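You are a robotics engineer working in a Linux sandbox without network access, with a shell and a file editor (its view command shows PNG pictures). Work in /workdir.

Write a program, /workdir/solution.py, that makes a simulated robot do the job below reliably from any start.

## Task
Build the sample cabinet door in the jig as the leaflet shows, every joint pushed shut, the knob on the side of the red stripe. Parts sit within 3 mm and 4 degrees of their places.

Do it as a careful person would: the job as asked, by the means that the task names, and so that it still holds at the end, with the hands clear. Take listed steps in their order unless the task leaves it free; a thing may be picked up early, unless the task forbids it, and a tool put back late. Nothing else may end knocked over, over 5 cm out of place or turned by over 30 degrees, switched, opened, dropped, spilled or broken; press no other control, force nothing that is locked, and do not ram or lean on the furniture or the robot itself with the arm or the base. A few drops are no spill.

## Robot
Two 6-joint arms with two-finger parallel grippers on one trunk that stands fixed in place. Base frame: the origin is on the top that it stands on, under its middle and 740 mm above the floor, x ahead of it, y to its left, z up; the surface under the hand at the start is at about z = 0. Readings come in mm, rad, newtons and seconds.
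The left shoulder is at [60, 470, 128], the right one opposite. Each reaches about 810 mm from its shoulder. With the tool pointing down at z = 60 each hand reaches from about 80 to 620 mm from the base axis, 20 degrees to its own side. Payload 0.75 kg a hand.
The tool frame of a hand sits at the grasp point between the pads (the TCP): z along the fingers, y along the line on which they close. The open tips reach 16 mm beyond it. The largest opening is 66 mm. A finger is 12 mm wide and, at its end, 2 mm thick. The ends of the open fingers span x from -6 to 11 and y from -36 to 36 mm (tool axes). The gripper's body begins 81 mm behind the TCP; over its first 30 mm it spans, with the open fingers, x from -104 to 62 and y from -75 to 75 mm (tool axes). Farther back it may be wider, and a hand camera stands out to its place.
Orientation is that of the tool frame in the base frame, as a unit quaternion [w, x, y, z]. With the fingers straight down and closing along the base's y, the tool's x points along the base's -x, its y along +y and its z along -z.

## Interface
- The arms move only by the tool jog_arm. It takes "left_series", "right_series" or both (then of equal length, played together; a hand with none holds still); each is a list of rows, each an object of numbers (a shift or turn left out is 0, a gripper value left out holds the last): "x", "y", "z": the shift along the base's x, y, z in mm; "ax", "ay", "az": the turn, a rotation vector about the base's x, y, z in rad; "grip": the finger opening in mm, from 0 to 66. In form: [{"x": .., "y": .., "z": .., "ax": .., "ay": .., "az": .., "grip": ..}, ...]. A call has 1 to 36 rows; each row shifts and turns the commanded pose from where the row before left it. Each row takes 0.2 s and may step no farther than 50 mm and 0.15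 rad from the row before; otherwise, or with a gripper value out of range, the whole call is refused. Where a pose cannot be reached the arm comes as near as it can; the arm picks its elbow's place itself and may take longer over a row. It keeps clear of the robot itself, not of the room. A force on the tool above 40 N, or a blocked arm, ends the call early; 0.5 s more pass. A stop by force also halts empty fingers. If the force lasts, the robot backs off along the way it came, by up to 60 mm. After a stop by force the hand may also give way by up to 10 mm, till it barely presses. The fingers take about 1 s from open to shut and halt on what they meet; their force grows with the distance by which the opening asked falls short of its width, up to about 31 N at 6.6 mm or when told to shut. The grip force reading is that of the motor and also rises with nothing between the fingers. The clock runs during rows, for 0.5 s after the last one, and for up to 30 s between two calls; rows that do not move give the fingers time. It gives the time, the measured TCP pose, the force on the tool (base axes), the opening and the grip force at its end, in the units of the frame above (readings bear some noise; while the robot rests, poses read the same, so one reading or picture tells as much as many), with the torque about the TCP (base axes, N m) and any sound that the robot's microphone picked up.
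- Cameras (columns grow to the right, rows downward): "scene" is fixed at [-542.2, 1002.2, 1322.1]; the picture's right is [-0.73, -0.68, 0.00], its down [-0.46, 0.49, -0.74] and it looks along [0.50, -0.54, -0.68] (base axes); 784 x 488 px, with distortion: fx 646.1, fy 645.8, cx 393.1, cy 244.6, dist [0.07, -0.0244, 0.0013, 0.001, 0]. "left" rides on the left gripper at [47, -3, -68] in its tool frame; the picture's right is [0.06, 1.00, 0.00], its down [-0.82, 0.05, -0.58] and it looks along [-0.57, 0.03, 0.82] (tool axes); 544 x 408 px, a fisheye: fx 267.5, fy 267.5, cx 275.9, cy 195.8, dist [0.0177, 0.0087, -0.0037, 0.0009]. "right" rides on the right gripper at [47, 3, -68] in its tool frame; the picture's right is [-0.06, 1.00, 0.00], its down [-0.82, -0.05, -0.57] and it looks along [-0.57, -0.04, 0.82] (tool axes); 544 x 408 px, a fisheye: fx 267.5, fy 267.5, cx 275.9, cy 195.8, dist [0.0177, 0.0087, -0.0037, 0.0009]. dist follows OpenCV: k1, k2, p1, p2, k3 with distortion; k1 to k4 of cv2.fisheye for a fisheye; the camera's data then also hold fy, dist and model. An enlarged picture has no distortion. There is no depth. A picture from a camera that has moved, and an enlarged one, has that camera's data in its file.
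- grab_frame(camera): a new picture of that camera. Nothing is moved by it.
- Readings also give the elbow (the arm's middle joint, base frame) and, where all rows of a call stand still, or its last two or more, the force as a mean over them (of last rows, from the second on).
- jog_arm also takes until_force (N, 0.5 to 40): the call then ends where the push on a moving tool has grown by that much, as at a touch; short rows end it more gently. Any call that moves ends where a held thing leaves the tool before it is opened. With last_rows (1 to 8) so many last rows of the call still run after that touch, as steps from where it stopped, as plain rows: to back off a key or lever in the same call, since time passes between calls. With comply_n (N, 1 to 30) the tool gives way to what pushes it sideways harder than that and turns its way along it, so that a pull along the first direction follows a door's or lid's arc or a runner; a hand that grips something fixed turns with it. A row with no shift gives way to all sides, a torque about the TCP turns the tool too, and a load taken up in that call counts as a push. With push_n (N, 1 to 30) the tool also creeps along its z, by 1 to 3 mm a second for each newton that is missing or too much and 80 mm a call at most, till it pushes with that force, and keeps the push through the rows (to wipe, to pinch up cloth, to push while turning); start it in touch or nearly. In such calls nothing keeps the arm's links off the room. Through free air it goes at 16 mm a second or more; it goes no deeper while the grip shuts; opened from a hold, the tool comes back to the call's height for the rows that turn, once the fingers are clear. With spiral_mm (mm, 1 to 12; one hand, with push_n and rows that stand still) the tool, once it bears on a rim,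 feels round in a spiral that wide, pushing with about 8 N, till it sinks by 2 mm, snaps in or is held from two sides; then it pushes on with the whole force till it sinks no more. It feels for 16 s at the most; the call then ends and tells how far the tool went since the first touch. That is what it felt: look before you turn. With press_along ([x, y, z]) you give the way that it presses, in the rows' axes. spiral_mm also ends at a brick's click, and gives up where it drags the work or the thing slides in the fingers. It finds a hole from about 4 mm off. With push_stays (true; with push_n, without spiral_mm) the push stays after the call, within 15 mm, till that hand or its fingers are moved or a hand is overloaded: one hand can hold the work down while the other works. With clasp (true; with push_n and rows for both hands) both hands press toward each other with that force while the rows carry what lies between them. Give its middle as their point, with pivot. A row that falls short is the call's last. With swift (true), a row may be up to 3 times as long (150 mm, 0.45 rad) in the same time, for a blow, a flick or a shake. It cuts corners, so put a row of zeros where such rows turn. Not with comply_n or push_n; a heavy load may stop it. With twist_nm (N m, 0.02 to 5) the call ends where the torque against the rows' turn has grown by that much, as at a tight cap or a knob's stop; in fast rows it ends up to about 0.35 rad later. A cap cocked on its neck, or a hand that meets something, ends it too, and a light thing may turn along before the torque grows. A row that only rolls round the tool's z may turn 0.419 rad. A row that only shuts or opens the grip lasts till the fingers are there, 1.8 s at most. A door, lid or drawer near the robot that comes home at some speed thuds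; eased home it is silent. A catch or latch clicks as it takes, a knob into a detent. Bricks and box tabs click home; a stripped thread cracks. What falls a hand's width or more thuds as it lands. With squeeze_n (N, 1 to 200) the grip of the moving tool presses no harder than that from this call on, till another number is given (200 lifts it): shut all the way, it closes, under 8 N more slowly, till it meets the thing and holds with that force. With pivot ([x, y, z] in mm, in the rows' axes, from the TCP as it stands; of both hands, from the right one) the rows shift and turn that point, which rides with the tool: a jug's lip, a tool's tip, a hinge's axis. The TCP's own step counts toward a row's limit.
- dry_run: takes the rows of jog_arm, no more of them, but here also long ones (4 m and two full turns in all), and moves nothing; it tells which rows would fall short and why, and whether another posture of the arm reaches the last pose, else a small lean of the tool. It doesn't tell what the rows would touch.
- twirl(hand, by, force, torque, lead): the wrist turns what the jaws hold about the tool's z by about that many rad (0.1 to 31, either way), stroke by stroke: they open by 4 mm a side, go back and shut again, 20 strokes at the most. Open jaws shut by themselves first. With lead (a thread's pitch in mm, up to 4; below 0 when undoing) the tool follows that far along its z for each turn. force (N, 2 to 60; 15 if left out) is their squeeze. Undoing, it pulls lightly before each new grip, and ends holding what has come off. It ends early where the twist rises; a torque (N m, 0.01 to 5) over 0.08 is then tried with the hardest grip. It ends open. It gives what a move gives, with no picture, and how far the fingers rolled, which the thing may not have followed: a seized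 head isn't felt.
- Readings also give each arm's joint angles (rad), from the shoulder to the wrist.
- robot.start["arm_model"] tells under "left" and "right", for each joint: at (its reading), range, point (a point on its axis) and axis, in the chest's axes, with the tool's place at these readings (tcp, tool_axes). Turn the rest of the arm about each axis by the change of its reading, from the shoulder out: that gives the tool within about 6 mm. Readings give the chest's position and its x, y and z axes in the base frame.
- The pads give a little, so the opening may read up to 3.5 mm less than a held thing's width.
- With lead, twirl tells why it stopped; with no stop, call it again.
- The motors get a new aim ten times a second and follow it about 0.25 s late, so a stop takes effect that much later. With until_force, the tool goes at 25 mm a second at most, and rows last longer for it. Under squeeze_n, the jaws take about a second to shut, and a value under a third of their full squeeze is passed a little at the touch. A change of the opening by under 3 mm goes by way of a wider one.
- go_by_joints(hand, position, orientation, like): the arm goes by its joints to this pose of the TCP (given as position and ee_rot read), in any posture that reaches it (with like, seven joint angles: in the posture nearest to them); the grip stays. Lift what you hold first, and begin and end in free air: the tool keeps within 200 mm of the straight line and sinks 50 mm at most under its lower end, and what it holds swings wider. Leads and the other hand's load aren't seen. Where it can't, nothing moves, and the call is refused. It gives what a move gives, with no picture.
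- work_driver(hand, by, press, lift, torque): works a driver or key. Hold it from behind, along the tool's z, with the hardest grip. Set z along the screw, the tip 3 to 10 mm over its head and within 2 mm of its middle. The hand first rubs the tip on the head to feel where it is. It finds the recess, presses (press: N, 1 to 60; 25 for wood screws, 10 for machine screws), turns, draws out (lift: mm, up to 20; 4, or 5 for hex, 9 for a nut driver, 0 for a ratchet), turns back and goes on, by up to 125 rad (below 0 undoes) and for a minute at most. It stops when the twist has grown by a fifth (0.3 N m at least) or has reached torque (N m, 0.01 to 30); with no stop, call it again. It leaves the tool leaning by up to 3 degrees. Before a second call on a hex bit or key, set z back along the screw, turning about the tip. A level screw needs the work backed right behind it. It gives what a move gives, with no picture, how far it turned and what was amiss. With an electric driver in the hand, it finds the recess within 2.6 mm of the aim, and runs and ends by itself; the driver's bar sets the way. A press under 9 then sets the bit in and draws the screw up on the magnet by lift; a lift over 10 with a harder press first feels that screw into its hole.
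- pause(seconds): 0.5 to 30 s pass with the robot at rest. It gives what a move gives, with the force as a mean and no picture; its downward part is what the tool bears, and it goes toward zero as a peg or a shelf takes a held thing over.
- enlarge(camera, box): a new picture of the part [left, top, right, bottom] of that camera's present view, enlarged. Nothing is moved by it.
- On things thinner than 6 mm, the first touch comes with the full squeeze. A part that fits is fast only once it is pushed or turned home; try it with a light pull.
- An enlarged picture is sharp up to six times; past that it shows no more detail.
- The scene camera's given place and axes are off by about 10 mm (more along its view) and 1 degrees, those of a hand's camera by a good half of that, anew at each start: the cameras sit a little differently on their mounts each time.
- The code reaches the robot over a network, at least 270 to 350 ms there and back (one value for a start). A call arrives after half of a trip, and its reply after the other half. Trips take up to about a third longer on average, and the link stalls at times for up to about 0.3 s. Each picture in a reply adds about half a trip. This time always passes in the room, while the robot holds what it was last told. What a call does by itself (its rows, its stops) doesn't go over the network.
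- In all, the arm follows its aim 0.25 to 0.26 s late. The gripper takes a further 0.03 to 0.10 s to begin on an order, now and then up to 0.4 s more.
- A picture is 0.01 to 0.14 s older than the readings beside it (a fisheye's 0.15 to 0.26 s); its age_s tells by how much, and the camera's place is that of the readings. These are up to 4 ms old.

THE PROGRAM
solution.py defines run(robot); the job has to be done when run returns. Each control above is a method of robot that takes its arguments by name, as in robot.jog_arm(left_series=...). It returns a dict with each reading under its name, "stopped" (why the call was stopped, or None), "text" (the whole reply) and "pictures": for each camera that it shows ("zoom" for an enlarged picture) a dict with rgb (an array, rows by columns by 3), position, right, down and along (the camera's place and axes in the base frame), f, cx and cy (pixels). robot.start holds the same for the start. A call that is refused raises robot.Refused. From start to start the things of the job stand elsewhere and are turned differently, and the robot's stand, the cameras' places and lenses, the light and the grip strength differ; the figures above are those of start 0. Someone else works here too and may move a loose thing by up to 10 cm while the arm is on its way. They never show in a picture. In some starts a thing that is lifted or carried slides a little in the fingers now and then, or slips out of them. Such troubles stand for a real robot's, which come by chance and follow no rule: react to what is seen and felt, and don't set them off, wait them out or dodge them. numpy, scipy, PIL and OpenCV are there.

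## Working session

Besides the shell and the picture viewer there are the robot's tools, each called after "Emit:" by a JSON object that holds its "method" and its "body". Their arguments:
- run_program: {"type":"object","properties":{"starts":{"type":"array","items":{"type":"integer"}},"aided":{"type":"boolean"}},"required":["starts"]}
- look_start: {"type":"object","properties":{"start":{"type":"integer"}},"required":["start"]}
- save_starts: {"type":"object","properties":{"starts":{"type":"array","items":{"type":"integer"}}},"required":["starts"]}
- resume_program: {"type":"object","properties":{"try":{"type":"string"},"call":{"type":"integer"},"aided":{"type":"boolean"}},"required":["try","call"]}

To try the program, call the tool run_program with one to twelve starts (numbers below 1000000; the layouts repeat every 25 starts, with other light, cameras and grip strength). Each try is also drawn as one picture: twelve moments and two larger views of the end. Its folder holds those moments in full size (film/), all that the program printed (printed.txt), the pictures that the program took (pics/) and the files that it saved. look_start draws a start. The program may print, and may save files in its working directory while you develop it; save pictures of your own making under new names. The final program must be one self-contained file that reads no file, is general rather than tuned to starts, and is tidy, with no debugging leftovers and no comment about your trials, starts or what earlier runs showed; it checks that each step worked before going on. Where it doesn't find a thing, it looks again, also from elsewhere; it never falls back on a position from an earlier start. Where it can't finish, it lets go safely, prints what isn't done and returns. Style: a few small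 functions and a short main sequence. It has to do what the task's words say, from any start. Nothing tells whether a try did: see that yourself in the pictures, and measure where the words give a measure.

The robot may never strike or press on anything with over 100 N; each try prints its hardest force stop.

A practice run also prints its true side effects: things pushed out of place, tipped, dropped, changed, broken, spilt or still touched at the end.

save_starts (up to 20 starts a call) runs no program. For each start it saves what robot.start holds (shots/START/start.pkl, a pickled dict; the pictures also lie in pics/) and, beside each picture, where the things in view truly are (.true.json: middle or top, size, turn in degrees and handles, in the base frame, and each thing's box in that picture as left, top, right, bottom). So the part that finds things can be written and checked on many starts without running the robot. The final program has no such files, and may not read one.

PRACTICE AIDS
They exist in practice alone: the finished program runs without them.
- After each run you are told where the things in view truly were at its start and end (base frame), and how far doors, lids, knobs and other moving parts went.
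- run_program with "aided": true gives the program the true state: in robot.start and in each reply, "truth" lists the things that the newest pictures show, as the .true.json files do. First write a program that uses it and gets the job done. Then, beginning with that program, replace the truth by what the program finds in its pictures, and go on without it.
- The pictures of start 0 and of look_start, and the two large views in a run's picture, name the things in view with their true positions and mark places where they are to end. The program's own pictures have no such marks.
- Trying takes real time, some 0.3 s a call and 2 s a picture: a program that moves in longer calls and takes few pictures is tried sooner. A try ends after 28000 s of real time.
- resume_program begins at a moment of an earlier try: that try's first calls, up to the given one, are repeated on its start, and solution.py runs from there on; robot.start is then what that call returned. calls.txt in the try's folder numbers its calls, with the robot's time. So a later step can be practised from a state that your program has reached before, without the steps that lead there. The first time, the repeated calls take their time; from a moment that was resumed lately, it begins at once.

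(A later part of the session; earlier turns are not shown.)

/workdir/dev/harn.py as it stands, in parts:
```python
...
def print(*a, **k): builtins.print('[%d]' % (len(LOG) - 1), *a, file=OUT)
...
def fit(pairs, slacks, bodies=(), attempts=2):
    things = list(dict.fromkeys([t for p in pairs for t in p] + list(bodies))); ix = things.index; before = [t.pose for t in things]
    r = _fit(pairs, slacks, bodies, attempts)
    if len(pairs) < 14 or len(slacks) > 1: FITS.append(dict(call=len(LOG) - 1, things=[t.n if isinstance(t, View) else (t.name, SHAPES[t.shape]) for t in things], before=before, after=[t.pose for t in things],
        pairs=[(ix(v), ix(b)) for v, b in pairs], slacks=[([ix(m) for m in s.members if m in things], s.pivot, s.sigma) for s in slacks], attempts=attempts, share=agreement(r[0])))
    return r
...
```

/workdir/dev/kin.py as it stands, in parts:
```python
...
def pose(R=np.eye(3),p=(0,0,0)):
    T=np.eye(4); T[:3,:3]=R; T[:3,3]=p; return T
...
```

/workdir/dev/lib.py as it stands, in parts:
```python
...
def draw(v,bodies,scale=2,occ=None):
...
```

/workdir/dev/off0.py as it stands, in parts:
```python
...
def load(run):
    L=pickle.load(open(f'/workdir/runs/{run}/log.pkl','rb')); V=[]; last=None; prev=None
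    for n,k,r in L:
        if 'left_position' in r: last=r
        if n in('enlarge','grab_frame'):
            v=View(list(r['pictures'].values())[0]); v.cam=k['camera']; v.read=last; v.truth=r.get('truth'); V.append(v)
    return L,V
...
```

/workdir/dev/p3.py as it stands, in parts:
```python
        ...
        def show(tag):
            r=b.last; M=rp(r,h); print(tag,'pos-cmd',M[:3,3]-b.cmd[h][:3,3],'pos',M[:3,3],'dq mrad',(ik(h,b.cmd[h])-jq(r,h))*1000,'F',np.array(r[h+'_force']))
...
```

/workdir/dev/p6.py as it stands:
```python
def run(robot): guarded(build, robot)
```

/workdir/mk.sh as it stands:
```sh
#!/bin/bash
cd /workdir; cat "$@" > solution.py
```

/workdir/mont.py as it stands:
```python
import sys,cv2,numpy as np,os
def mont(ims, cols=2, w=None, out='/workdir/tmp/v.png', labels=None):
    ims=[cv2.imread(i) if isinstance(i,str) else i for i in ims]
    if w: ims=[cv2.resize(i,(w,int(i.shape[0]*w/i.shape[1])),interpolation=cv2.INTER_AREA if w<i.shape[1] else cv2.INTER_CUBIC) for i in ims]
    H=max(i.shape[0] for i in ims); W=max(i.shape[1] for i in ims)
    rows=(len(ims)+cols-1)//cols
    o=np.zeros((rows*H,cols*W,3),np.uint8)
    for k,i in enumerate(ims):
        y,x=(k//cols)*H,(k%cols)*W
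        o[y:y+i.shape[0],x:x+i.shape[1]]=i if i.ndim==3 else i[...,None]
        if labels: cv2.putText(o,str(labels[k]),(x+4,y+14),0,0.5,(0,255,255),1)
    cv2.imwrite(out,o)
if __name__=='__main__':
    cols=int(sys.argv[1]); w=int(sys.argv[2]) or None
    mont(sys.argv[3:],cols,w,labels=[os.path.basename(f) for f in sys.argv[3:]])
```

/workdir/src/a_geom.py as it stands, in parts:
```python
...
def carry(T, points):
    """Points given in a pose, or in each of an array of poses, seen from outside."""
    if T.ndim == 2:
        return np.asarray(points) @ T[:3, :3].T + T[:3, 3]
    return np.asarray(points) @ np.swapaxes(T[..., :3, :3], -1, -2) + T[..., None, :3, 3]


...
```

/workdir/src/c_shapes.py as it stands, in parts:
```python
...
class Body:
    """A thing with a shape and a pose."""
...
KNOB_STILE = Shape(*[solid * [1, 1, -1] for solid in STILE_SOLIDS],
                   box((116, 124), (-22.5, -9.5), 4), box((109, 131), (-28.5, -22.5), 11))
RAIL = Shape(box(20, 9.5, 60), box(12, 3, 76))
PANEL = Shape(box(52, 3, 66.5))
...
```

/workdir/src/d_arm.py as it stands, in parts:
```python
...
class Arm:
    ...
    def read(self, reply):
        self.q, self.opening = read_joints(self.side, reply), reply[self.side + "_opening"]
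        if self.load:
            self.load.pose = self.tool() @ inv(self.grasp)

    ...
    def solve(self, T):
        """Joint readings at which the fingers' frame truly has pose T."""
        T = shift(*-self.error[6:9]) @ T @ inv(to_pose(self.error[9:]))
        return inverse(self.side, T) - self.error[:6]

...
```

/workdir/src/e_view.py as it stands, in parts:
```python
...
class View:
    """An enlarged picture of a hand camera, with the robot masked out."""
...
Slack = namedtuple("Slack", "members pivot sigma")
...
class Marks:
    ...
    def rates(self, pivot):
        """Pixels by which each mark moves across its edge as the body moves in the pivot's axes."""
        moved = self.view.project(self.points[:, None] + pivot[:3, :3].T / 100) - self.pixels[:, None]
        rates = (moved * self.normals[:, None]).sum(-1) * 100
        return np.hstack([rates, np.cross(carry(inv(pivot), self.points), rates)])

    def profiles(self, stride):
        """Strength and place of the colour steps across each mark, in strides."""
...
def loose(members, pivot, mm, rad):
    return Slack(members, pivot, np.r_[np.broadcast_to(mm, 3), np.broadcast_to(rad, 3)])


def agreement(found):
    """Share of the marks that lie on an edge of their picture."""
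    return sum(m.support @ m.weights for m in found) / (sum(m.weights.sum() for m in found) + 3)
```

Emit:
{"method": "run_program", "body": {"starts": [9,13,22], "aided": true}}

```text
start 9: the program ran to its end; ended at 794 s after 368 calls; force stops 0; side effects: none; picture: runs/011_start9/film.png
truly, at the start (base frame, mm): plain stile middle [462.0, -88.0, 20.0], turned -86.0 degrees; knob stile middle [149.0, -123.0, 20.0], turned -94.0 degrees; end rail middle [601.0, 489.0, 10.0], turned -105.0 degrees; end rail middle [38.0, 149.0, 10.0], turned -174.0 degrees; middle rail middle [473.0, 431.0, 10.0], turned -82.0 degrees; door panel middle [231.0, -255.0, 72.0], turned -87.0 degrees; door panel middle [321.0, -251.0, 72.0], turned -87.0 degrees; rail holder middle [325.0, 320.0, 12.0], turned -90.0 degrees; panel holder middle [278.0, -253.0, 13.0], turned -87.0 degrees; door leaflet middle [616.0, 95.0, 133.0], turned -88.0 degrees
truly, at the end (base frame, mm): plain stile middle [310.0, 30.0, 32.0], turned -90.0 degrees; knob stile middle [149.0, -123.0, 20.0], turned -94.0 degrees; end rail middle [311.0, 257.0, 42.0], turned -90.0 degrees; end rail middle [333.0, -179.0, 45.0], turned 6.0 degrees; middle rail middle [311.0, 31.0, 112.0], turned -90.0 degrees; door panel middle [233.0, -255.0, 72.0], turned -88.0 degrees; door panel middle [310.0, -35.0, 112.0], turned -90.0 degrees; seedling plug middle [305.0, -489.0, 33.0], turned 10.0 degrees; plant basket middle [225.0, -489.0, 25.0], turned -90.0 degrees; rail holder middle [325.0, 320.0, 12.0], turned -90.0 degrees; dome middle [385.0, -489.0, 18.0], turned 180.0 degrees; seedling plug middle [305.0, -572.0, 33.0], turned -40.0 degrees; panel holder middle [278.0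, -253.0, 13.0], turned -88.0 degrees; dome middle [385.0, -572.0, 18.0], turned 180.0 degrees; seedling plug middle [305.0, -655.0, 33.0], turned -90.0 degrees; dome middle [385.0, -655.0, 18.0], turned 180.0 degrees
Failed('no free way for the right arm')

start 13: the program ran to its end; ended at 696 s after 346 calls; force stops 2, the hardest at 40 N; side effects: sd panel0 is still touched; picture: runs/011_start13/film.png
truly, at the start (base frame, mm): plain stile middle [428.0, -37.0, 20.0], turned 102.0 degrees; knob stile middle [117.0, 164.0, 20.0], turned 87.0 degrees; end rail middle [391.0, 188.0, 10.0], turned 102.0 degrees; end rail middle [225.0, 114.0, 10.0], turned 150.0 degrees; middle rail middle [217.0, 356.0, 10.0], turned -85.0 degrees; door panel middle [212.0, -329.0, 72.0], turned -127.0 degrees; door panel middle [283.0, -384.0, 72.0], turned -127.0 degrees; rail holder middle [325.0, 270.0, 12.0], turned -90.0 degrees; door leaflet middle [606.0, 68.0, 133.0], turned -88.0 degrees; panel holder middle [249.0, -358.0, 13.0], turned -127.0 degrees
truly, at the end (base frame, mm): plain stile middle [310.0, -16.0, 40.0], turned -90.0 degrees; knob stile middle [117.0, 164.0, 20.0], turned 87.0 degrees; end rail middle [311.0, -20.0, 120.0], turned 90.0 degrees; end rail middle [449.0, 48.0, 10.0], turned -5.0 degrees; middle rail middle [424.0, -91.0, 12.0], turned -9.0 degrees; door panel middle [198.0, -483.0, 55.0], turned 14.0 degrees; door panel middle [285.0, -385.0, 72.0], turned -127.0 degrees; door leaflet middle [606.0, 68.0, 133.0], turned -88.0 degrees
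Failed('no free way for the right arm')

start 22: the program ran to its end; ended at 632 s after 300 calls; force stops 3, the hardest at 40 N; side effects: sd panel1 is still touched; picture: runs/011_start22/film.png
truly, at the start (base frame, mm): plain stile middle [372.0, -60.0, 20.0], turned -76.0 degrees; knob stile middle [109.0, 72.0, 20.0], turned -95.0 degrees; end rail middle [425.0, 191.0, 10.0], turned 157.0 degrees; end rail middle [370.0, 402.0, 10.0], turned -71.0 degrees; middle rail middle [458.0, 316.0, 10.0], turned -134.0 degrees; door panel middle [195.0, -376.0, 72.0], turned -57.0 degrees; door panel middle [267.0, -329.0, 72.0], turned -57.0 degrees; dome middle [335.0, -539.0, 18.0], turned 180.0 degrees; seedling plug middle [255.0, -539.0, 33.0], turned 10.0 degrees; rail holder middle [275.0, 270.0, 12.0], turned -90.0 degrees; dome middle [335.0, -622.0, 18.0], turned 180.0 degrees; seedling plug middle [255.0, -622.0, 33.0], turned -40.0 degrees; panel holder middle [231.0, -353.0, 13.0], turned -57.0 degrees; plant basket middle [183.0, -543.0, 25.0], turned -90.0 degrees; dome middle [335.0, -705.0, 18.0], turned 180.0 degrees; door leaflet middle [564.0, -20.0, 133.0], turned -90.0 degrees
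truly, at the end (base frame, mm): plain stile middle [260.0, -21.0, 32.0], turned 90.0 degrees; knob stile middle [108.0, 72.0, 20.0], turned -95.0 degrees; end rail middle [258.0, -92.0, 72.0], turned -1.0 degrees; end rail middle [176.0, 43.0, 10.0], turned 5.0 degrees; middle rail middle [260.0, 192.0, 53.0], turned -90.0 degrees; door panel middle [195.0, -376.0, 72.0], turned -57.0 degrees; door panel middle [268.0, -329.0, 71.0], turned -57.0 degrees; panel holder middle [231.0, -353.0, 13.0], turned -57.0 degrees; seedling plug middle [255.0, -539.0, 33.0], turned 10.0 degrees; plant basket middle [183.0, -543.0, 25.0], turned -90.0 degrees; dome middle [335.0, -539.0, 18.0], turned 180.0 degrees; seedling plug middle [255.0, -622.0, 33.0], turned -40.0 degrees; plant basket middle [175.0, -622.0, 25.0], turned -90.0 degrees; dome middle [335.0, -622.0, 18.0], turned 180.0 degrees; rail holder middle [275.0, 270.0, 12.0], turned -90.0 degrees; seedling plug middle [255.0, -705.0, 33.0], turned -90.0 degrees
Failed('the right hand was stopped: stopped in row 7 (right hand): the force on the tool passed its
```

```bash
cd /workdir && cut -c1-150 runs/011_start9/out.txt | sed 's/  */ /g' | head -150
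```

```text
[50] stile [0.88 1.2 0.47 1.13] [ 0. 0. -0. -0.]
[54] stile [-0.58 -0.62 -0.95 -0.41] [ 0.93 0.93 -0.93 -0.93]
[68] rails [[0.03, -0.11], [0.06, 0.53], [0.77, -0.15]]
[68] plain stile None
[71] sight plain stile 0.73 2.6
[80] grip right 19 18.8 [ 0.26 1.52 1.9 0.01 -0. 0. ]
[85] measure 0.7 0.65 [-0.5 1.4 2.6 0.6 -0.4 0.1]
[95] measure 0.74 0.64 [ 1. -0.7 -0.9 0.1 0.4 -0.2]
[99] h 24 None [ 0.1 0.2 26.5 -0. 0. -0.1] [3.7, 6.7, 0.1] [ -7. -28. 21. 29. -34. -11.] 
[100] h 21 None [-0.1 -0.2 20.4 -0. -0. -0.1] [6.1, 10.1, 2.2] [ -7. -10. 7. 29. -21. -11.] 
[101] h 18 None [ 0.5 -0.3 17.9 0.1 0.2 -0.3] [-2.8, -3.3, 2.5] [ -9. 2. 9. 24. -23. -11.] 
[102] h 15 None [ 0.4 -1.2 11.7 0.1 0.1 -0. ] [3.2, 6.6, 3.9] [ -4. 4. -5. 19. -11. -7.] 
[103] h 12 None [ 0.5 -1.2 11.7 0. 0.1 -0. ] [-8.8, -18.7, -1.8] [ -5. 5. -7. 20. -16. -5.] 
[104] h 9 None [ 0.7 -0.5 10.1 -0.1 0. -0. ] [-10.6, -21.9, -0.7] [ -6. 2. 5. 22. -28. -7.] 
[105] h 6 None [ 0.9 -0.3 9.9 0.2 -0.1 -0.1] [8.8, 14.6, 13.7] [ -5. 6. 14. 28. -29. -7.] 
[106] h 3 None [ 0.8 -0.3 10. 0.2 -0.1 -0.2] [6.0, 9.0, 15.6] [ -6. 10. 18. 25. -36. -8.] 
[107] h 0 None [ 1. -0.1 9.8 0.5 -0.4 -0.1] [6.6, 10.2, 18.5] [ -6. 18. 13. 31. -32. -11.] 
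[108] h -3 None [ 1. 0.1 9.9 0.6 -0.4 -0.2] [5.0, 9.0, 18.5] [ -6. 22. 16. 31. -36. -13.] 
[113] placed [ 1. 0.2 10.3 2.7 0.5 -1. ]
[116] end rail 314.9
[118] sight end rail 0.73 1.7
[125] grip left 40 38.9 [-1.14 -0.94 1.18 -0. -0. -0. ]
[130] sight end rail 0.63 2.3
[140] grip right 19 18.1 [ 0.4 0.56 0.58 0.01 -0. 0. ]
[149] measure 0.69 0.56 [-0.1 -0.6 -1.3 0.5 -0.1 0.4]
[159] measure 0.71 0.54 [ 0.3 -0.6 -1.5 -0.5 -0.2 0.1]
[165] h 16 None [ 0.2 1.2 17.1 0.3 0.1 -0. ] [0.0, 1.4, 5.2] [ 11. 4. 19. -25. -33. 16.] 
[166] h 13 None [ 0.4 1.3 14.1 0.3 0.1 -0. ] [1.6, 1.3, 4.6] [ 16. 3. 19. -32. -33. 18.] 
[167] h 10 None [ 0.3 1.8 12. 0.4 0.1 0. ] [4.1, 6.6, 12.4] [ 15. 3. 22. -32. -35. 19.] 
[168] h 7 None [ 0.8 2.1 11.9 0.6 -0.2 0. ] [4.8, 8.1, 17.2] [ 15. 7. 26. -30. -38. 19.] 
[169] h 4 None [ 1.2 2.4 12. 0.8 -0.3 0. ] [5.0, 6.9, 18.3] [ 15. 10. 31. -30. -42. 19.] 
[170] h 1 None [ 1.3 2.3 11.8 1.2 -0.6 0. ] [4.6, 7.4, 20.0] [ 15. 20. 27. -30. -38. 19.] 
[171] h -2 None [ 1.6 2.8 11.7 1.4 -0.8 0. ] [4.3, 5.3, 22.1] [ 15. 23. 32. -30. -41. 19.] 
[176] placed [-0.9 5.9 8.7 1.5 -0.7 0.3]
[178] end rail 438.6
[180] sight end rail 0.73 2.4
[189] grip left 40 39.0 [-1.03 0.98 -1.59 0. 0. 0. ]
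[194] sight end rail 0.66 3.6
[202] grip right 19 18.1 [-0.59 -0.62 -0.48 0. -0. -0. ]
[210] measure 0.7 0.5 [ 0.1 -2.5 -0.5 0.4 -0.5 -0.4]
[220] measure 0.39 0.43 [-0.7 -2.7 2.6 -1.4 -0.2 0.2]
[226] h 16 None [ 0. -1. 7.8 -0.5 0.6 -0.2] [-2.2, -3.5, -7.6] [ 10. -41. -0. -32. -29. 26.] 
[227] h 13 None [ 1.3 0.4 9.7 0. 0.1 -0.3] [9.3, 15.8, -1.1] [ 14. -39. -0. -35. -28. 24.] 
[228] h 10 None [-0.6 0.4 4.6 -0. 0.2 -0.3] [11.4, 19.3, 0.2] [ 11. -36. -3. -30. -19. 25.] 
[229] h 7 None [-0.2 0.2 5.8 0. 0.2 -0.2] [-3.9, -5.9, -6.4] [ 8. -34. -2. -28. -27. 21.] 
[230] h 4 None [ 0.1 -0.1 2.1 0.2 0.1 -0.1] [4.3, 8.4, 5.2] [ 9. -5. 0. -34. -25. 31.] 
[231] h 1 None [ 0.2 0.1 2. 0.2 0.1 -0.2] [-5.4, -13.0, -0.6] [ 13. -3. -2. -36. -27. 26.] 
[232] h -2 None [ 0.1 1.4 1.7 0.7 0.1 -0.3] [5.7, 9.5, 7.4] [ 13. -2. 9. -33. -27. 23.] 
[233] h -5 None [-0.2 1.7 1.5 0.7 0.1 -0.3] [3.1, 6.2, 6.5] [ 7. 0. 15. -35. -28. 17.] 
[234] h -8 None [ 0. 2.6 1.3 1.2 0.1 -0.4] [6.2, 12.2, 9.5] [ 8. 3. 16. -35. -28. 19.] 
[235] h -11 None [ 0. 3.2 1.1 1.4 0. -0.4] [5.1, 11.9, 10.7] [ 8. 5. 19. -42. -30. 20.] 
[240] placed [ 2.8 5.1 4.9 1.4 -0.9 0.5]
[242] middle rail 562.8
[244] sight middle rail 0.73 1.9
[254] grip left 40 39.3 [-1.65 0.03 -1.37 0. 0. -0. ]
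[258] sight middle rail 0.65 4.2
[264] grip right 19 18.0 [-0.92 -0.4 -0.44 0. 0. 0. ]
[272] measure 0.68 0.54 [-0.4 -2.1 -4.1 -0. 0.1 0.2]
[283] measure 0.63 0.52 [ 0.8 0.5 -0. 0.2 0.1 0.2]
[289] h 16 None [-0.1 -0. 17.2 0. -0. 0.1] [1.7, 2.6, 1.7] [ 13. -10. 8. -29. -28. 21.] 
[290] h 13 None [ 0.1 0.2 15.3 0.1 -0. 0. ] [4.8, 8.0, 4.2] [ 13. -10. 11. -28. -30. 18.] 
[291] h 10 None [ 0.1 0.2 11.5 0.1 -0. -0.1] [6.0, 10.4, 4.2] [ 13. -9. 8. -26. -27. 16.] 
[292] h 7 None [-0.2 1. 9.5 0.2 -0.1 -0.1] [5.9, 8.2, 4.9] [ 11. -9. 10. -21. -26. 15.] 
[293] h 4 None [-0.1 0.5 8. 0.2 -0.1 0. ] [4.7, 8.1, 7.8] [ 8. -8. 15. -21. -33. 16.] 
[294] h 1 None [ 0.1 0.5 3.9 0.2 -0.2 0. ] [4.0, 7.1, 4.2] [ 8. -9. 11. -20. -29. 17.] 
[295] h -2 None [ 0.2 0.5 0.8 0.2 -0.2 -0. ] [3.7, 7.7, 5.3] [ 8. -8. 9. -20. -27. 16.] 
[296] h -5 None [ 0.5 0.7 0.7 0.4 -0.1 -0.1] [3.5, 5.8, 6.7] [ 9. -7. 16. -23. -33. 16.] 
[297] h -8 None [ 0.6 0.7 0.6 0.7 -0.1 -0.2] [6.9, 11.7, 13.5] [ 15. -1. 16. -31. -34. 15.] 
[298] h -11 None [ 0.8 1.2 0.4 1. -0.3 -0.3] [6.8, 11.4, 14.8] [ 15. 4. 16. -31. -32. 13.] 
[299] h -14 None [ 1. 2.1 0.7 1.4 -0.4 -0.3] [6.7, 10.2, 15.7] [ 15. 7. 20. -33. -33. 14.] 
[304] placed [ 0.9 1.8 4.4 0.5 0.9 -1.2]
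[307] panel 689.2
[309] sight panel 0.74 1.9
[316] grip right 6 4.7 [-1.01 -0.26 -0.23 -0. 0. 0. ]
[321] measure 0.74 0.6 [ 0.2 -1.4 0.7 1.3 -0.6 0.3]
[331] measure 0.71 0.51 [-0.7 -0.8 -1.6 -0.9 0.9 -0.4]
[337] h 144 None [ -0.1 -0. 143.4 -0. 0.1 -0.1] [9.6, 14.6, 7.9] [ -8. -36. 27. 32. -29. -21.] 
[338] h 141 None [ 0.2 0.2 140.6 -0.2 -0. -0.2] [11.0, 13.9, 8.8] [ -6. -41. 33. 31. -32. -24.] 
[339] h 138 None [ -0.3 -0.1 137.5 -0.1 0.1 -0.2] [10.6, 15.1, 9.0] [-10. -38. 26. 35. -28. -24.] 
[340] h 135 None [ -0.4 -0.5 134.7 0.1 0. -0.3] [8.7, 11.8, 4.4] [ -9. -33. 19. 34. -23. -24.] 
[341] h 132 None [ -0.8 -0.2 130.3 0. 0.3 -0.3] [4.0, 4.6, 6.7] [ -9. -7. 18. 30. -23. -24.] 
[342] h 129 None [ -0.4 -0.1 127.7 -0.1 0.3 -0.4] [4.7, 3.7, 5.9] [ -5. -10. 24. 27. -27. -27.] 
[343] h 126 None [ -0.4 -0.4 125.2 0.1 0.1 -0.5] [11.2, 14.4, 8.1] [ -9. -32. 17. 34. -20. -28.] 
[344] h 123 None [ -0.2 -0.7 121.7 -0. 0.1 -0.7] [3.4, 4.8, 6.1] [-10. -5. 18. 37. -21. -31.] 
[345] h 120 None [ -0.2 -0.9 118.1 -0.2 0.2 -0.6] [4.7, 5.2, 6.3] [-10. -7. 19. 38. -24. -30.] 
[346] h 117 None [ 0.2 -0.6 115. -0.2 0.1 -0.7] [4.8, 5.2, 5.9] [-10. -9. 21. 38. -23. -32.] 
[347] h 102 None [ -0.5 -1.2 101.2 0. 0.1 -0.7] [10.5, 15.1, 6.0] [-10. -31. 16. 36. -21. -32.] 
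[348] h 87 None [ 0.3 -1.2 86.3 -0.2 0.1 -0.9] [3.8, 3.3, 5.5] [-10. -6. 22. 40. -24. -37.] 
[349] h 72 None [ 0.2 -2.2 69.4 -0.4 0.1 -0.8] [4.2, 5.6, 4.9] [-10. -7. 17. 42. -23. -35.] 
[350] h 57 None [-0.1 -2. 56.2 -0.3 0. -0.7] [2.7, 5.0, 3.9] [-10. -5. 20. 40. -26. -33.] 
[351] h 42 None [-0.5 -2.4 42.9 -0.1 -0. -0.7] [2.4, 3.7, 5.2] [-10. -0. 18. 40. -25. -34.] 
[352] h 27 None [-0.7 -3.3 29.5 0.1 0. -1. ] [1.5, 2.2, 5.5] [ -8. 6. 13. 38. -23. -37.] 
[353] h 12 None [-1.2 -3.2 15.1 0.3 -0. -1.2] [-1.6, -1.9, 1.8] [ -5. 10. 9. 39. -19. -42.] 
[354] h 9 None [-0.9 -3.3 14.1 0.2 -0.1 -1.1] [-0.2, -0.6, 3.0] [ -9. 10. 7. 41. -23. -42.] 
[355] h 6 None [-0.1 -2.6 12.9 0.2 -0.2 -1. ] [0.7, 2.2, 5.8] [ -9. 10. 13. 43. -30. -43.] 
[356] h 3 None [-0.5 -3.5 6.3 0.3 -0.3 -0.9] [2.1, 2.6, 4.9] [ -8. 11. 7. 39. -16. -33.] 
[357] h 0 None [-0.7 -3.4 5.4 0.3 -0.4 -0.8] [-1.4, -4.6, 1.2] [ -5. 12. 4. 42. -20. -37.] 
[358] h -3 None [ 0.7 -2.2 3.4 0.4 -0.5 -1. ] [0.0, 1.4, 5.3] [-10. 10. 10. 45. -23. -41.] 
[359] h -6 None [ 1.6 -1.4 3. 0.7 -0.6 -1.3] [3.8, 4.2, 11.4] [ -9. 12. 14. 44. -23. -46.] 
[360] h -9 None [ 1.1 -0.4 2.9 1.4 -0.7 -1.4] [4.8, 6.4, 14.9] [ -8. 21. 16. 37. -14. -43.] 
[361] h -12 None [ 1. -0.4 2.9 1.4 -0.8 -1.3] [-2.6, -3.9, 8.7] [ -9. 24. 13. 40. -18. -45.] 
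[366] placed [ 1.8 0.3 1.9 0.5 -3.2 0.3]
[368] panel 794.3
[368] Traceback (most recent call last):
 File "solution.py", line 1335, in guarded
 try: job(Rec(robot))
 ~~~^^^^^^^^^^^^
 File "solution.py", line 1305, in build
 insert(cell, *bring(cell, part, joints), door)
 ~~~~~^^^^^^^^^^^^^^^^^^^^
 File "solution.py", line 1231, in bring
 arm = next((arm for arm in cell.arms if arm.load is part), None) or pick(cell, part, joints)
 ~~~~^^^^^^^^^^^^^^^^^^^^
 File "solution.py", line 1190, in pick
 close_on(cell, arm, part, *[a[costs[arm].argmin()] for a in catalogue(part.shape)])
 ~~~~~~~~^^^^^^^^^^^^^^^^^^^^^^^^^^^^^^^^^^^^^^^^^^^^^^^^^^^^^^^^^^^^^^^^^^^^^^^^^^^
 File "solution.py", line 1161, in close_on
 cell.go(arm, arm.solve(part.pose @ grasp @ BACK))
 ~~~~~~~^^^^^^^^^^^^^^^^^^^^^^^^^^^^^^^^^^^^^^^^^^
 File "solution.py", line 838, in go
 raise Failed("no free way for the %s arm" % arm.side)
<run_path>.Failed: no free way for the right arm

[368] END sim 794.3 cpu 23 MB 379 pics 68
```

```bash
cd /workdir
cat >> dev/lib.py <<'EOF'
def rundir(run): return sorted(glob.glob(f'/workdir/runs/{run}'))[-1]
def load_fits(run):
    d=rundir(run); VS,FS=pickle.load(open(d+'/fits.pkl','rb')); L=pickle.load(open(d+'/log.pkl','rb'))
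    F=sorted(glob.glob(d+'/pics/*zoom.png')); N=[i for i,l in enumerate(L) if l[0]=='enlarge']
    for i,f in zip(N,F):
        if i in VS: VS[i]['file']=f
    return VS,FS,L
def revive(VS,F,when='after'):
    T=[]
    for t,P in zip(F['things'],F[when]):
        if isinstance(t,tuple): T.append(Body(t[0],eval(t[1]),P))
        else:
            v=View.__new__(View); d=VS[t]; v.f,v.middle,v.pose,v.n,v.side=d['f'],d['middle'],P,t,d['side']; v.free=cv2.imdecode(d['free'],0); v.rgb=np.ascontiguousarray(cv2.imread(d['file'])[:,:,::-1]); T.append(v)
    return T,[(T[a],T[b]) for a,b in F['pairs']],[Slack([T[m] for m in ms],p,s) for ms,p,s in F['slacks']],[t for t in T if isinstance(t,Body)]
def label(im,s): cv2.putText(im,s,(4,16),0,.55,(0,255,255),1,cv2.LINE_AA); return im
EOF
cat > dev/show.py <<'EOF'
# show.py RUN cols width call[r|b] ...   (r: raw, b: before)
exec(open('/workdir/dev/lib.py').read())
VS,FS,L=load_fits(sys.argv[1]); ims=[]; w=int(sys.argv[3])
for a in sys.argv[4:]:
    c=int(a.rstrip('rb')); Fs=[F for F in FS if F['call']==c]
    if not Fs: ims.append(label(cv2.imread(VS[c]['file']),a)); continue
    T,P,S,B=revive(VS,Fs[-1],'before' if a[-1]=='b' else 'after')
    for v in dict.fromkeys(v for v,b in P):
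        ims.append(label(draw(v,[] if a[-1]=='r' else [b for u,b in P if u is v],w/544,B),f'{v.n} {v.side[0]}'))
mont(ims,int(sys.argv[2]),w)
EOF
python3 dev/show.py 011_start9 4 480 95 113 159 176 220 240
```

```text
(no output)
```

View /workdir/tmp/v.png

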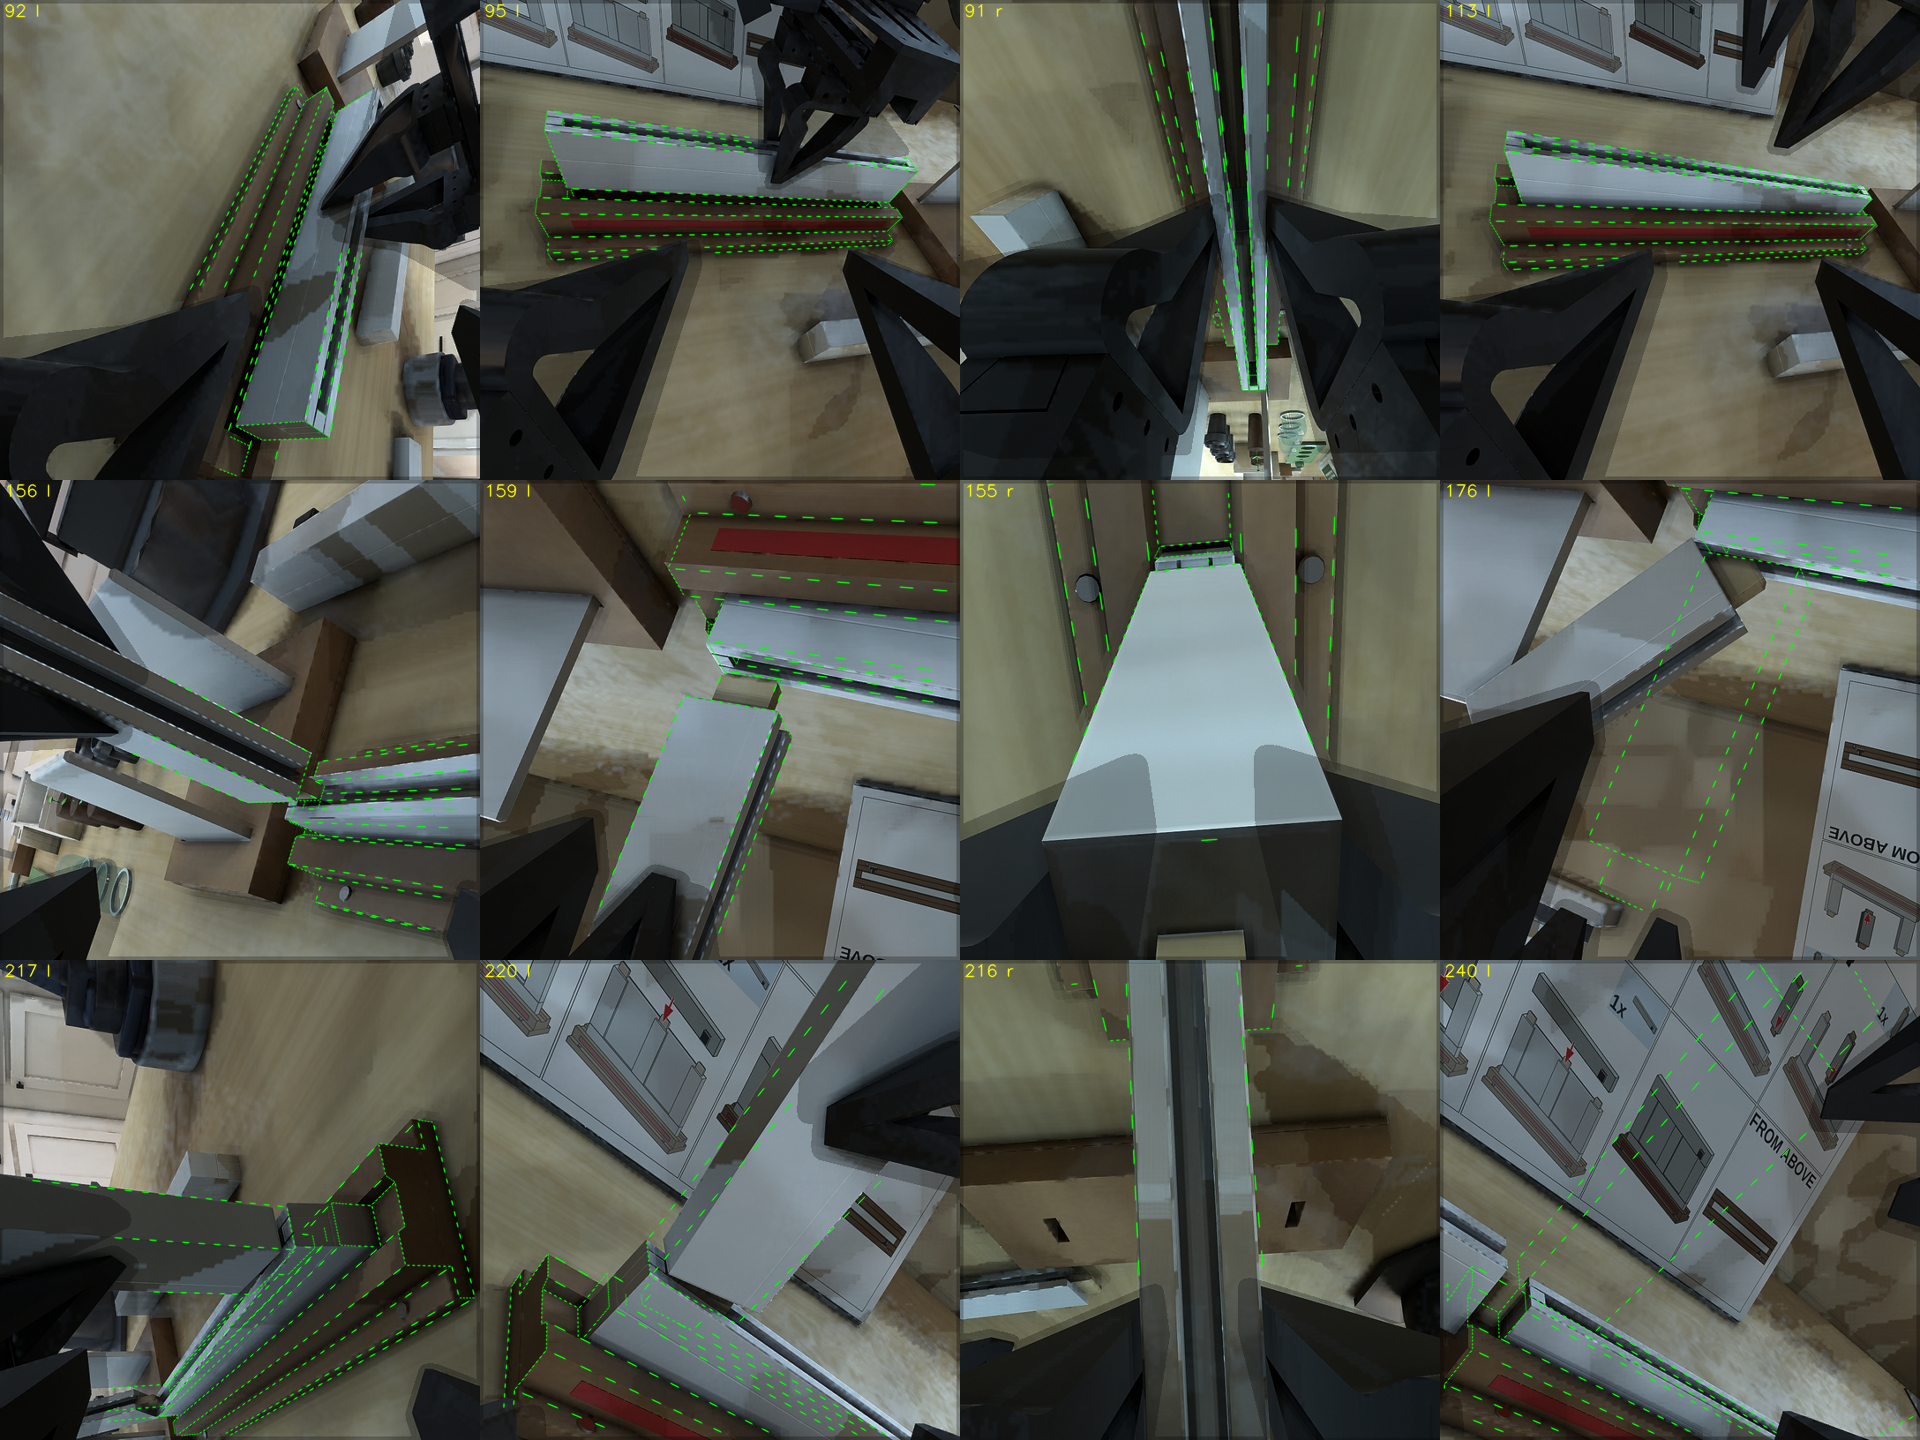

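```bash
cd /workdir && python3 - <<'EOF'
exec(open('/workdir/dev/lib.py').read())
VS,FS,L=load_fits('011_start9')
def crop(n,x,y,s,g=0.6):
    im=cv2.imread(VS[n]['file']); im=np.uint8((im/255)**g*255); return label(cv2.resize(cv2.getRectSubPix(im,(s,s),(x,y)),(640,640),interpolation=cv2.INTER_CUBIC),str(n))
mont([crop(217,430,290,240),crop(220,120,390,240),crop(159,290,170,220),crop(156,380,370,240),crop(48,272,272,544),crop(50,272,272,544)],3,640)
EOF
```

```text
(no output)
```

View /workdir/tmp/v.png

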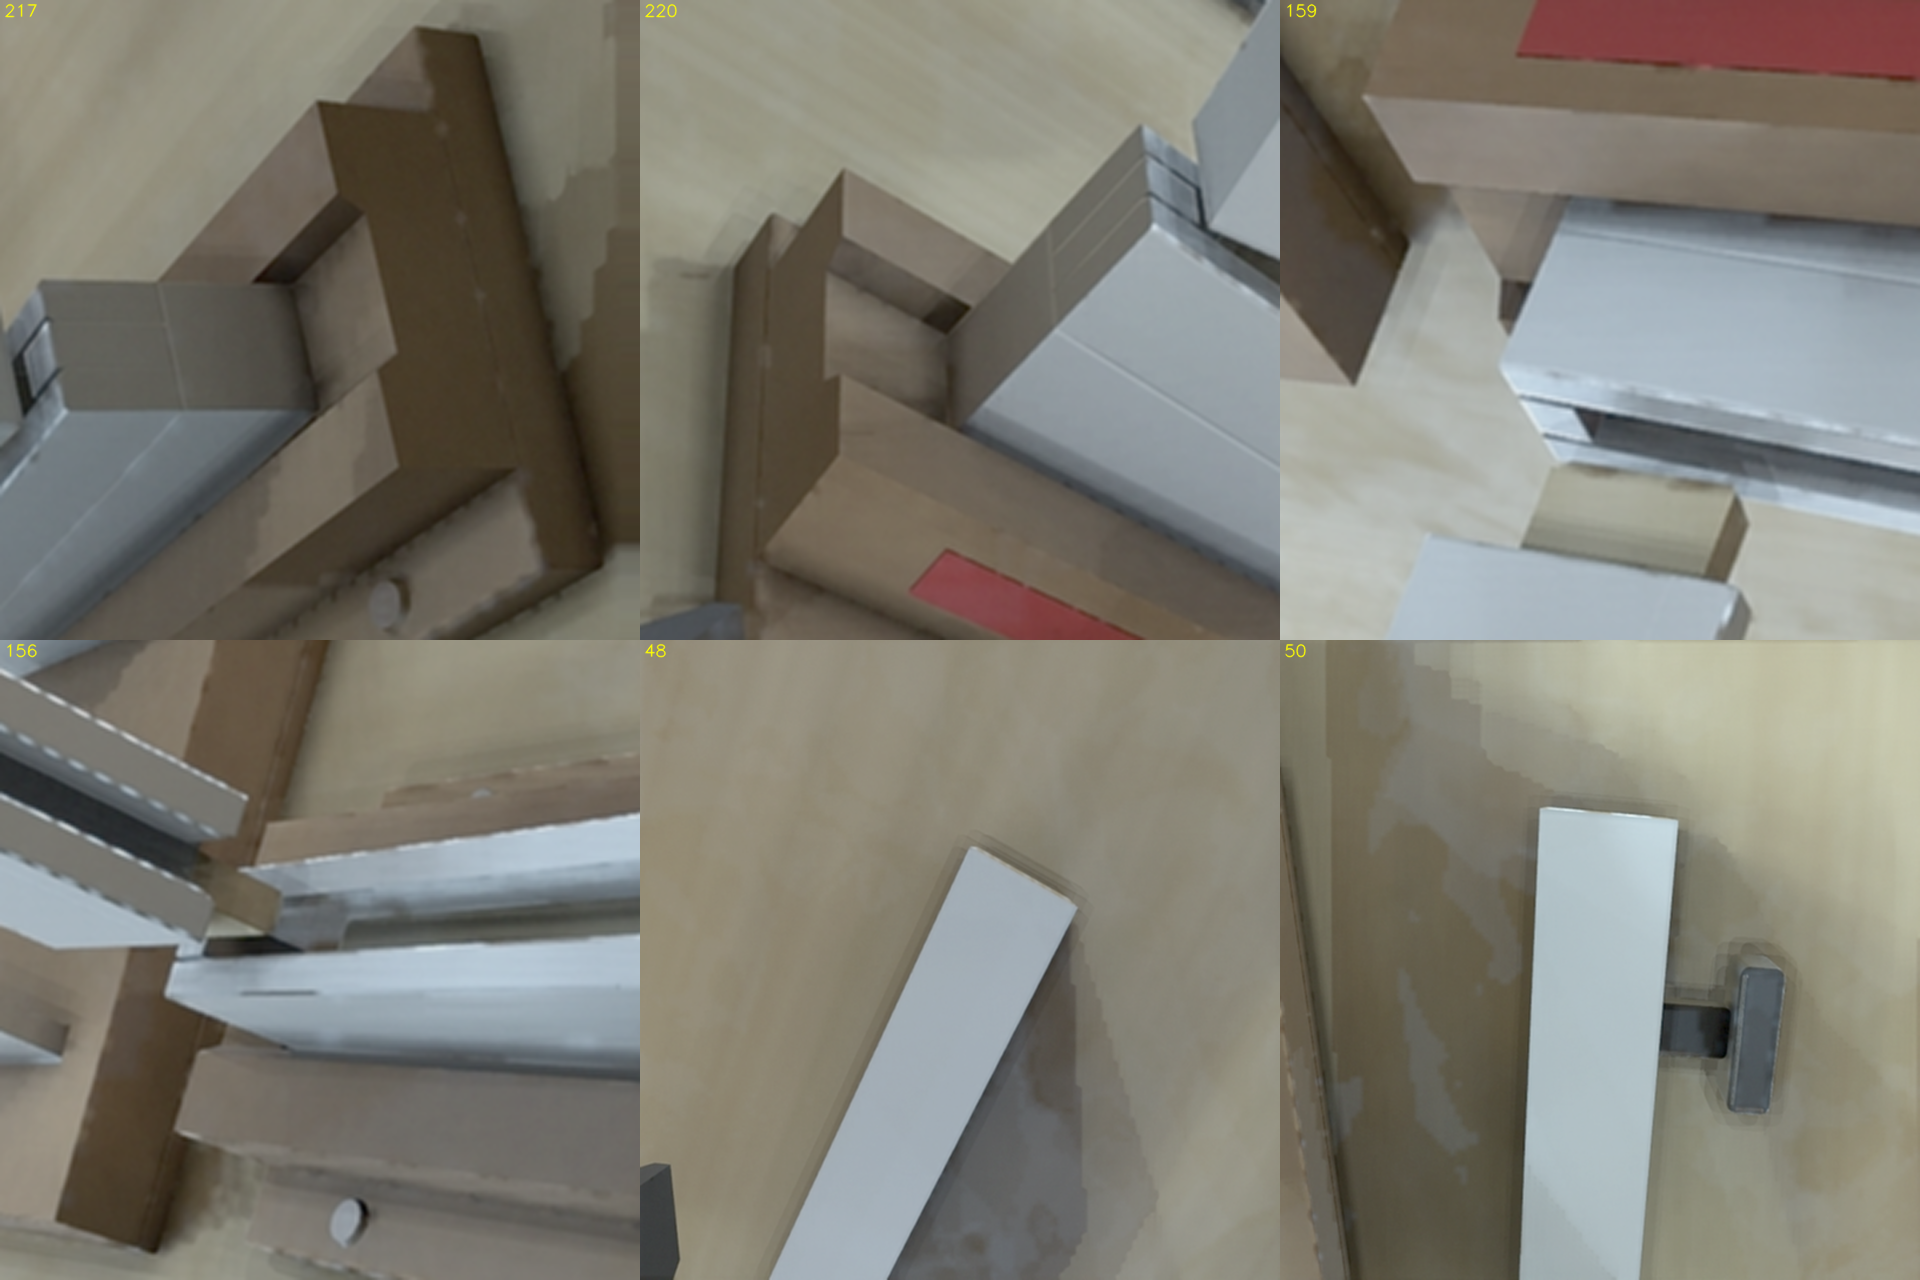

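```bash
cd /workdir && cat > dev/lines.py <<'EOF'
# lines.py SHAPE run...: per-edge offsets of a shape from logged close fits (refitted per view)
exec(open('/workdir/dev/lib.py').read())
shape=eval(sys.argv[1]); rows={}
for run in sys.argv[2:]:
    VS,FS,L=load_fits(run); seen=set()
    for F in FS:
        if len(F['pairs'])>30 or not any(isinstance(t,tuple) and t[1]==sys.argv[1] for t in F['things']): continue
        T,P,S,B=revive(VS,F)
        for v,b in P:
            if b.shape is not shape or (v.n,b.name) in seen or v.f/norm(v.pose[:3,3]-b.pose[:3,3])<1.6: continue
            seen.add((v.n,b.name)); P0=v.pose
            fo,sc=fit([(v,b)],[loose([v],b.pose,1.5,.006)],B,2)
            if not fo or agreement(fo)<.5: v.pose=P0; continue
            m=fo[0]; stride=max(1,v.f/norm(v.pose[:3,3]-b.pose[:3,3])/3.5); st,pl=m.profiles(stride); R=m.rates(b.pose)[:,:3]; loc=carry(inv(b.pose),m.points)
            k=(st*np.exp(-(pl/7)**2)).argmax(1); i=np.arange(len(k)); off=pl[i,k]*stride; w=st[i,k]*m.weights
            E=shape.edges; idx=norm(loc[:,None]-E[:,0],axis=2).argmin(1)
            for j in i[w>.05]:
                p,d=E[idx[j]]; ax=abs(d).argmax(); sg=np.where(p<0,-1,1); sg[2]=sg[2] if shape in(RAIL,PANEL) else 1
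                if shape is KNOB_STILE: sg[:]=1
                key=('xyz'[ax],tuple(np.delete(p*sg,ax).round(1))) if abs(d).max()>.99*norm(d) else None
                if key: rows.setdefault(key,[]).append((*np.delete(R[j]*sg,ax),off[j],w[j],v.n))
            v.pose=P0
for key,r in sorted(rows.items()):
    r=np.array(r); A=r[:,:2]/norm(r[:,:2],axis=1)[:,None]; y=r[:,2]/norm(r[:,:2],axis=1); x=np.zeros(2)
    if len(r)<15: continue
    for s in (3,2,1,.7,.5,.5):
        w=r[:,3]/(1+((A@x-y)/s)**2)**2; x=np.linalg.solve(A.T*w@A+.3*np.eye(2),A.T*w@y)
    print(key[0],np.array(key[1]),'->',(key[1]+x).round(1),'n',len(r),'views',len(set(r[:,4])),'in %.2f'%np.mean(abs(A@x-y)<.5),'w %.2f'%r[:,3].mean())
EOF
python3 dev/lines.py JIG 011_start9 011_start13 011_start22 > tmp/o1 & (python3 dev/lines.py PLAIN_STILE 011_start9 011_start13 011_start22; echo;  python3 dev/lines.py RAIL 011_start9 011_start13 011_start22; echo; python3 dev/lines.py PANEL 011_start9 011_start13) > tmp/o2; wait; cat tmp/o1; echo; cat tmp/o2
```

```text
x [9.6 8.5] -> [9.7 8.6] n 20 views 1 in 1.00 w 0.89
x [ 9.6 28.3] -> [ 9.7 28.3] n 294 views 22 in 0.81 w 0.73
x [12.1 32.3] -> [12.2 32.3] n 449 views 36 in 0.80 w 0.94
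x [26.3  8.5] -> [25.9  8.5] n 248 views 21 in 0.49 w 0.71
x [26.3 32.3] -> [26.3 32.3] n 665 views 35 in 0.76 w 0.82
x [40.  0.] -> [39.8  0.3] n 153 views 14 in 0.74 w 0.93
x [40.   8.5] -> [40.1  8.4] n 364 views 27 in 0.84 w 0.92
y [150.5  28.3] -> [150.5  28.5] n 78 views 10 in 0.56 w 0.70
y [166.   0.] -> [165.9  -0. ] n 33 views 4 in 1.00 w 0.95
y [166.    8.5] -> [166.1   8.2] n 49 views 20 in 0.35 w 0.71
y [166.   28.3] -> [166.   28.3] n 108 views 26 in 0.90 w 0.57
y [166.   32.3] -> [166.   32.4] n 231 views 24 in 0.88 w 0.46
z [166.   26.3] -> [166.   26.2] n 220 views 24 in 0.85 w 0.44
z [166.  40.] -> [166.   39.9] n 89 views 20 in 0.91 w 0.25

x [ 3.4 12. ] -> [ 3.3 11.9] n 412 views 19 in 0.89 w 0.90
x [ 3.4 20. ] -> [ 3.3 19.7] n 720 views 24 in 0.68 w 0.97
x [  9.5 -20. ] -> [  9.5 -20. ] n 60 views 2 in 1.00 w 0.92
x [ 9.5 20. ] -> [ 9.5 20. ] n 727 views 24 in 0.89 w 0.94
y [142.  12.] -> [141.9  12.4] n 40 views 7 in 0.30 w 0.13
y [142.  20.] -> [142.  20.] n 64 views 12 in 1.00 w 0.21
y [150. -20.] -> [150.1 -20.1] n 16 views 2 in 0.94 w 0.41
y [150.  20.] -> [150.  20.] n 297 views 18 in 0.96 w 0.29
z [142.    3.4] -> [142.1   3.4] n 83 views 8 in 0.89 w 0.22
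z [150.    9.5] -> [150.    9.5] n 308 views 19 in 0.84 w 0.32

x [ 3. 76.] -> [ 2.9 75.9] n 821 views 53 in 0.74 w 0.64
x [ 9.5 60. ] -> [ 9.5 60.1] n 1083 views 55 in 0.94 w 0.80
y [12. 76.] -> [11.9 75.8] n 408 views 47 in 0.66 w 0.35
y [20. 60.] -> [20. 60.] n 836 views 59 in 0.83 w 0.61
z [12.  3.] -> [12.  3.] n 288 views 53 in 0.92 w 0.92
z [20.   9.5] -> [20.   9.5] n 2535 views 63 in 0.95 w 0.94

x [ 3.  66.5] -> [ 3.  66.5] n 316 views 12 in 0.93 w 0.93
y [52.  66.5] -> [52.  66.5] n 78 views 9 in 0.83 w 0.30
z [52.  3.] -> [52.  3.] n 394 views 10 in 0.90 w 0.89
```

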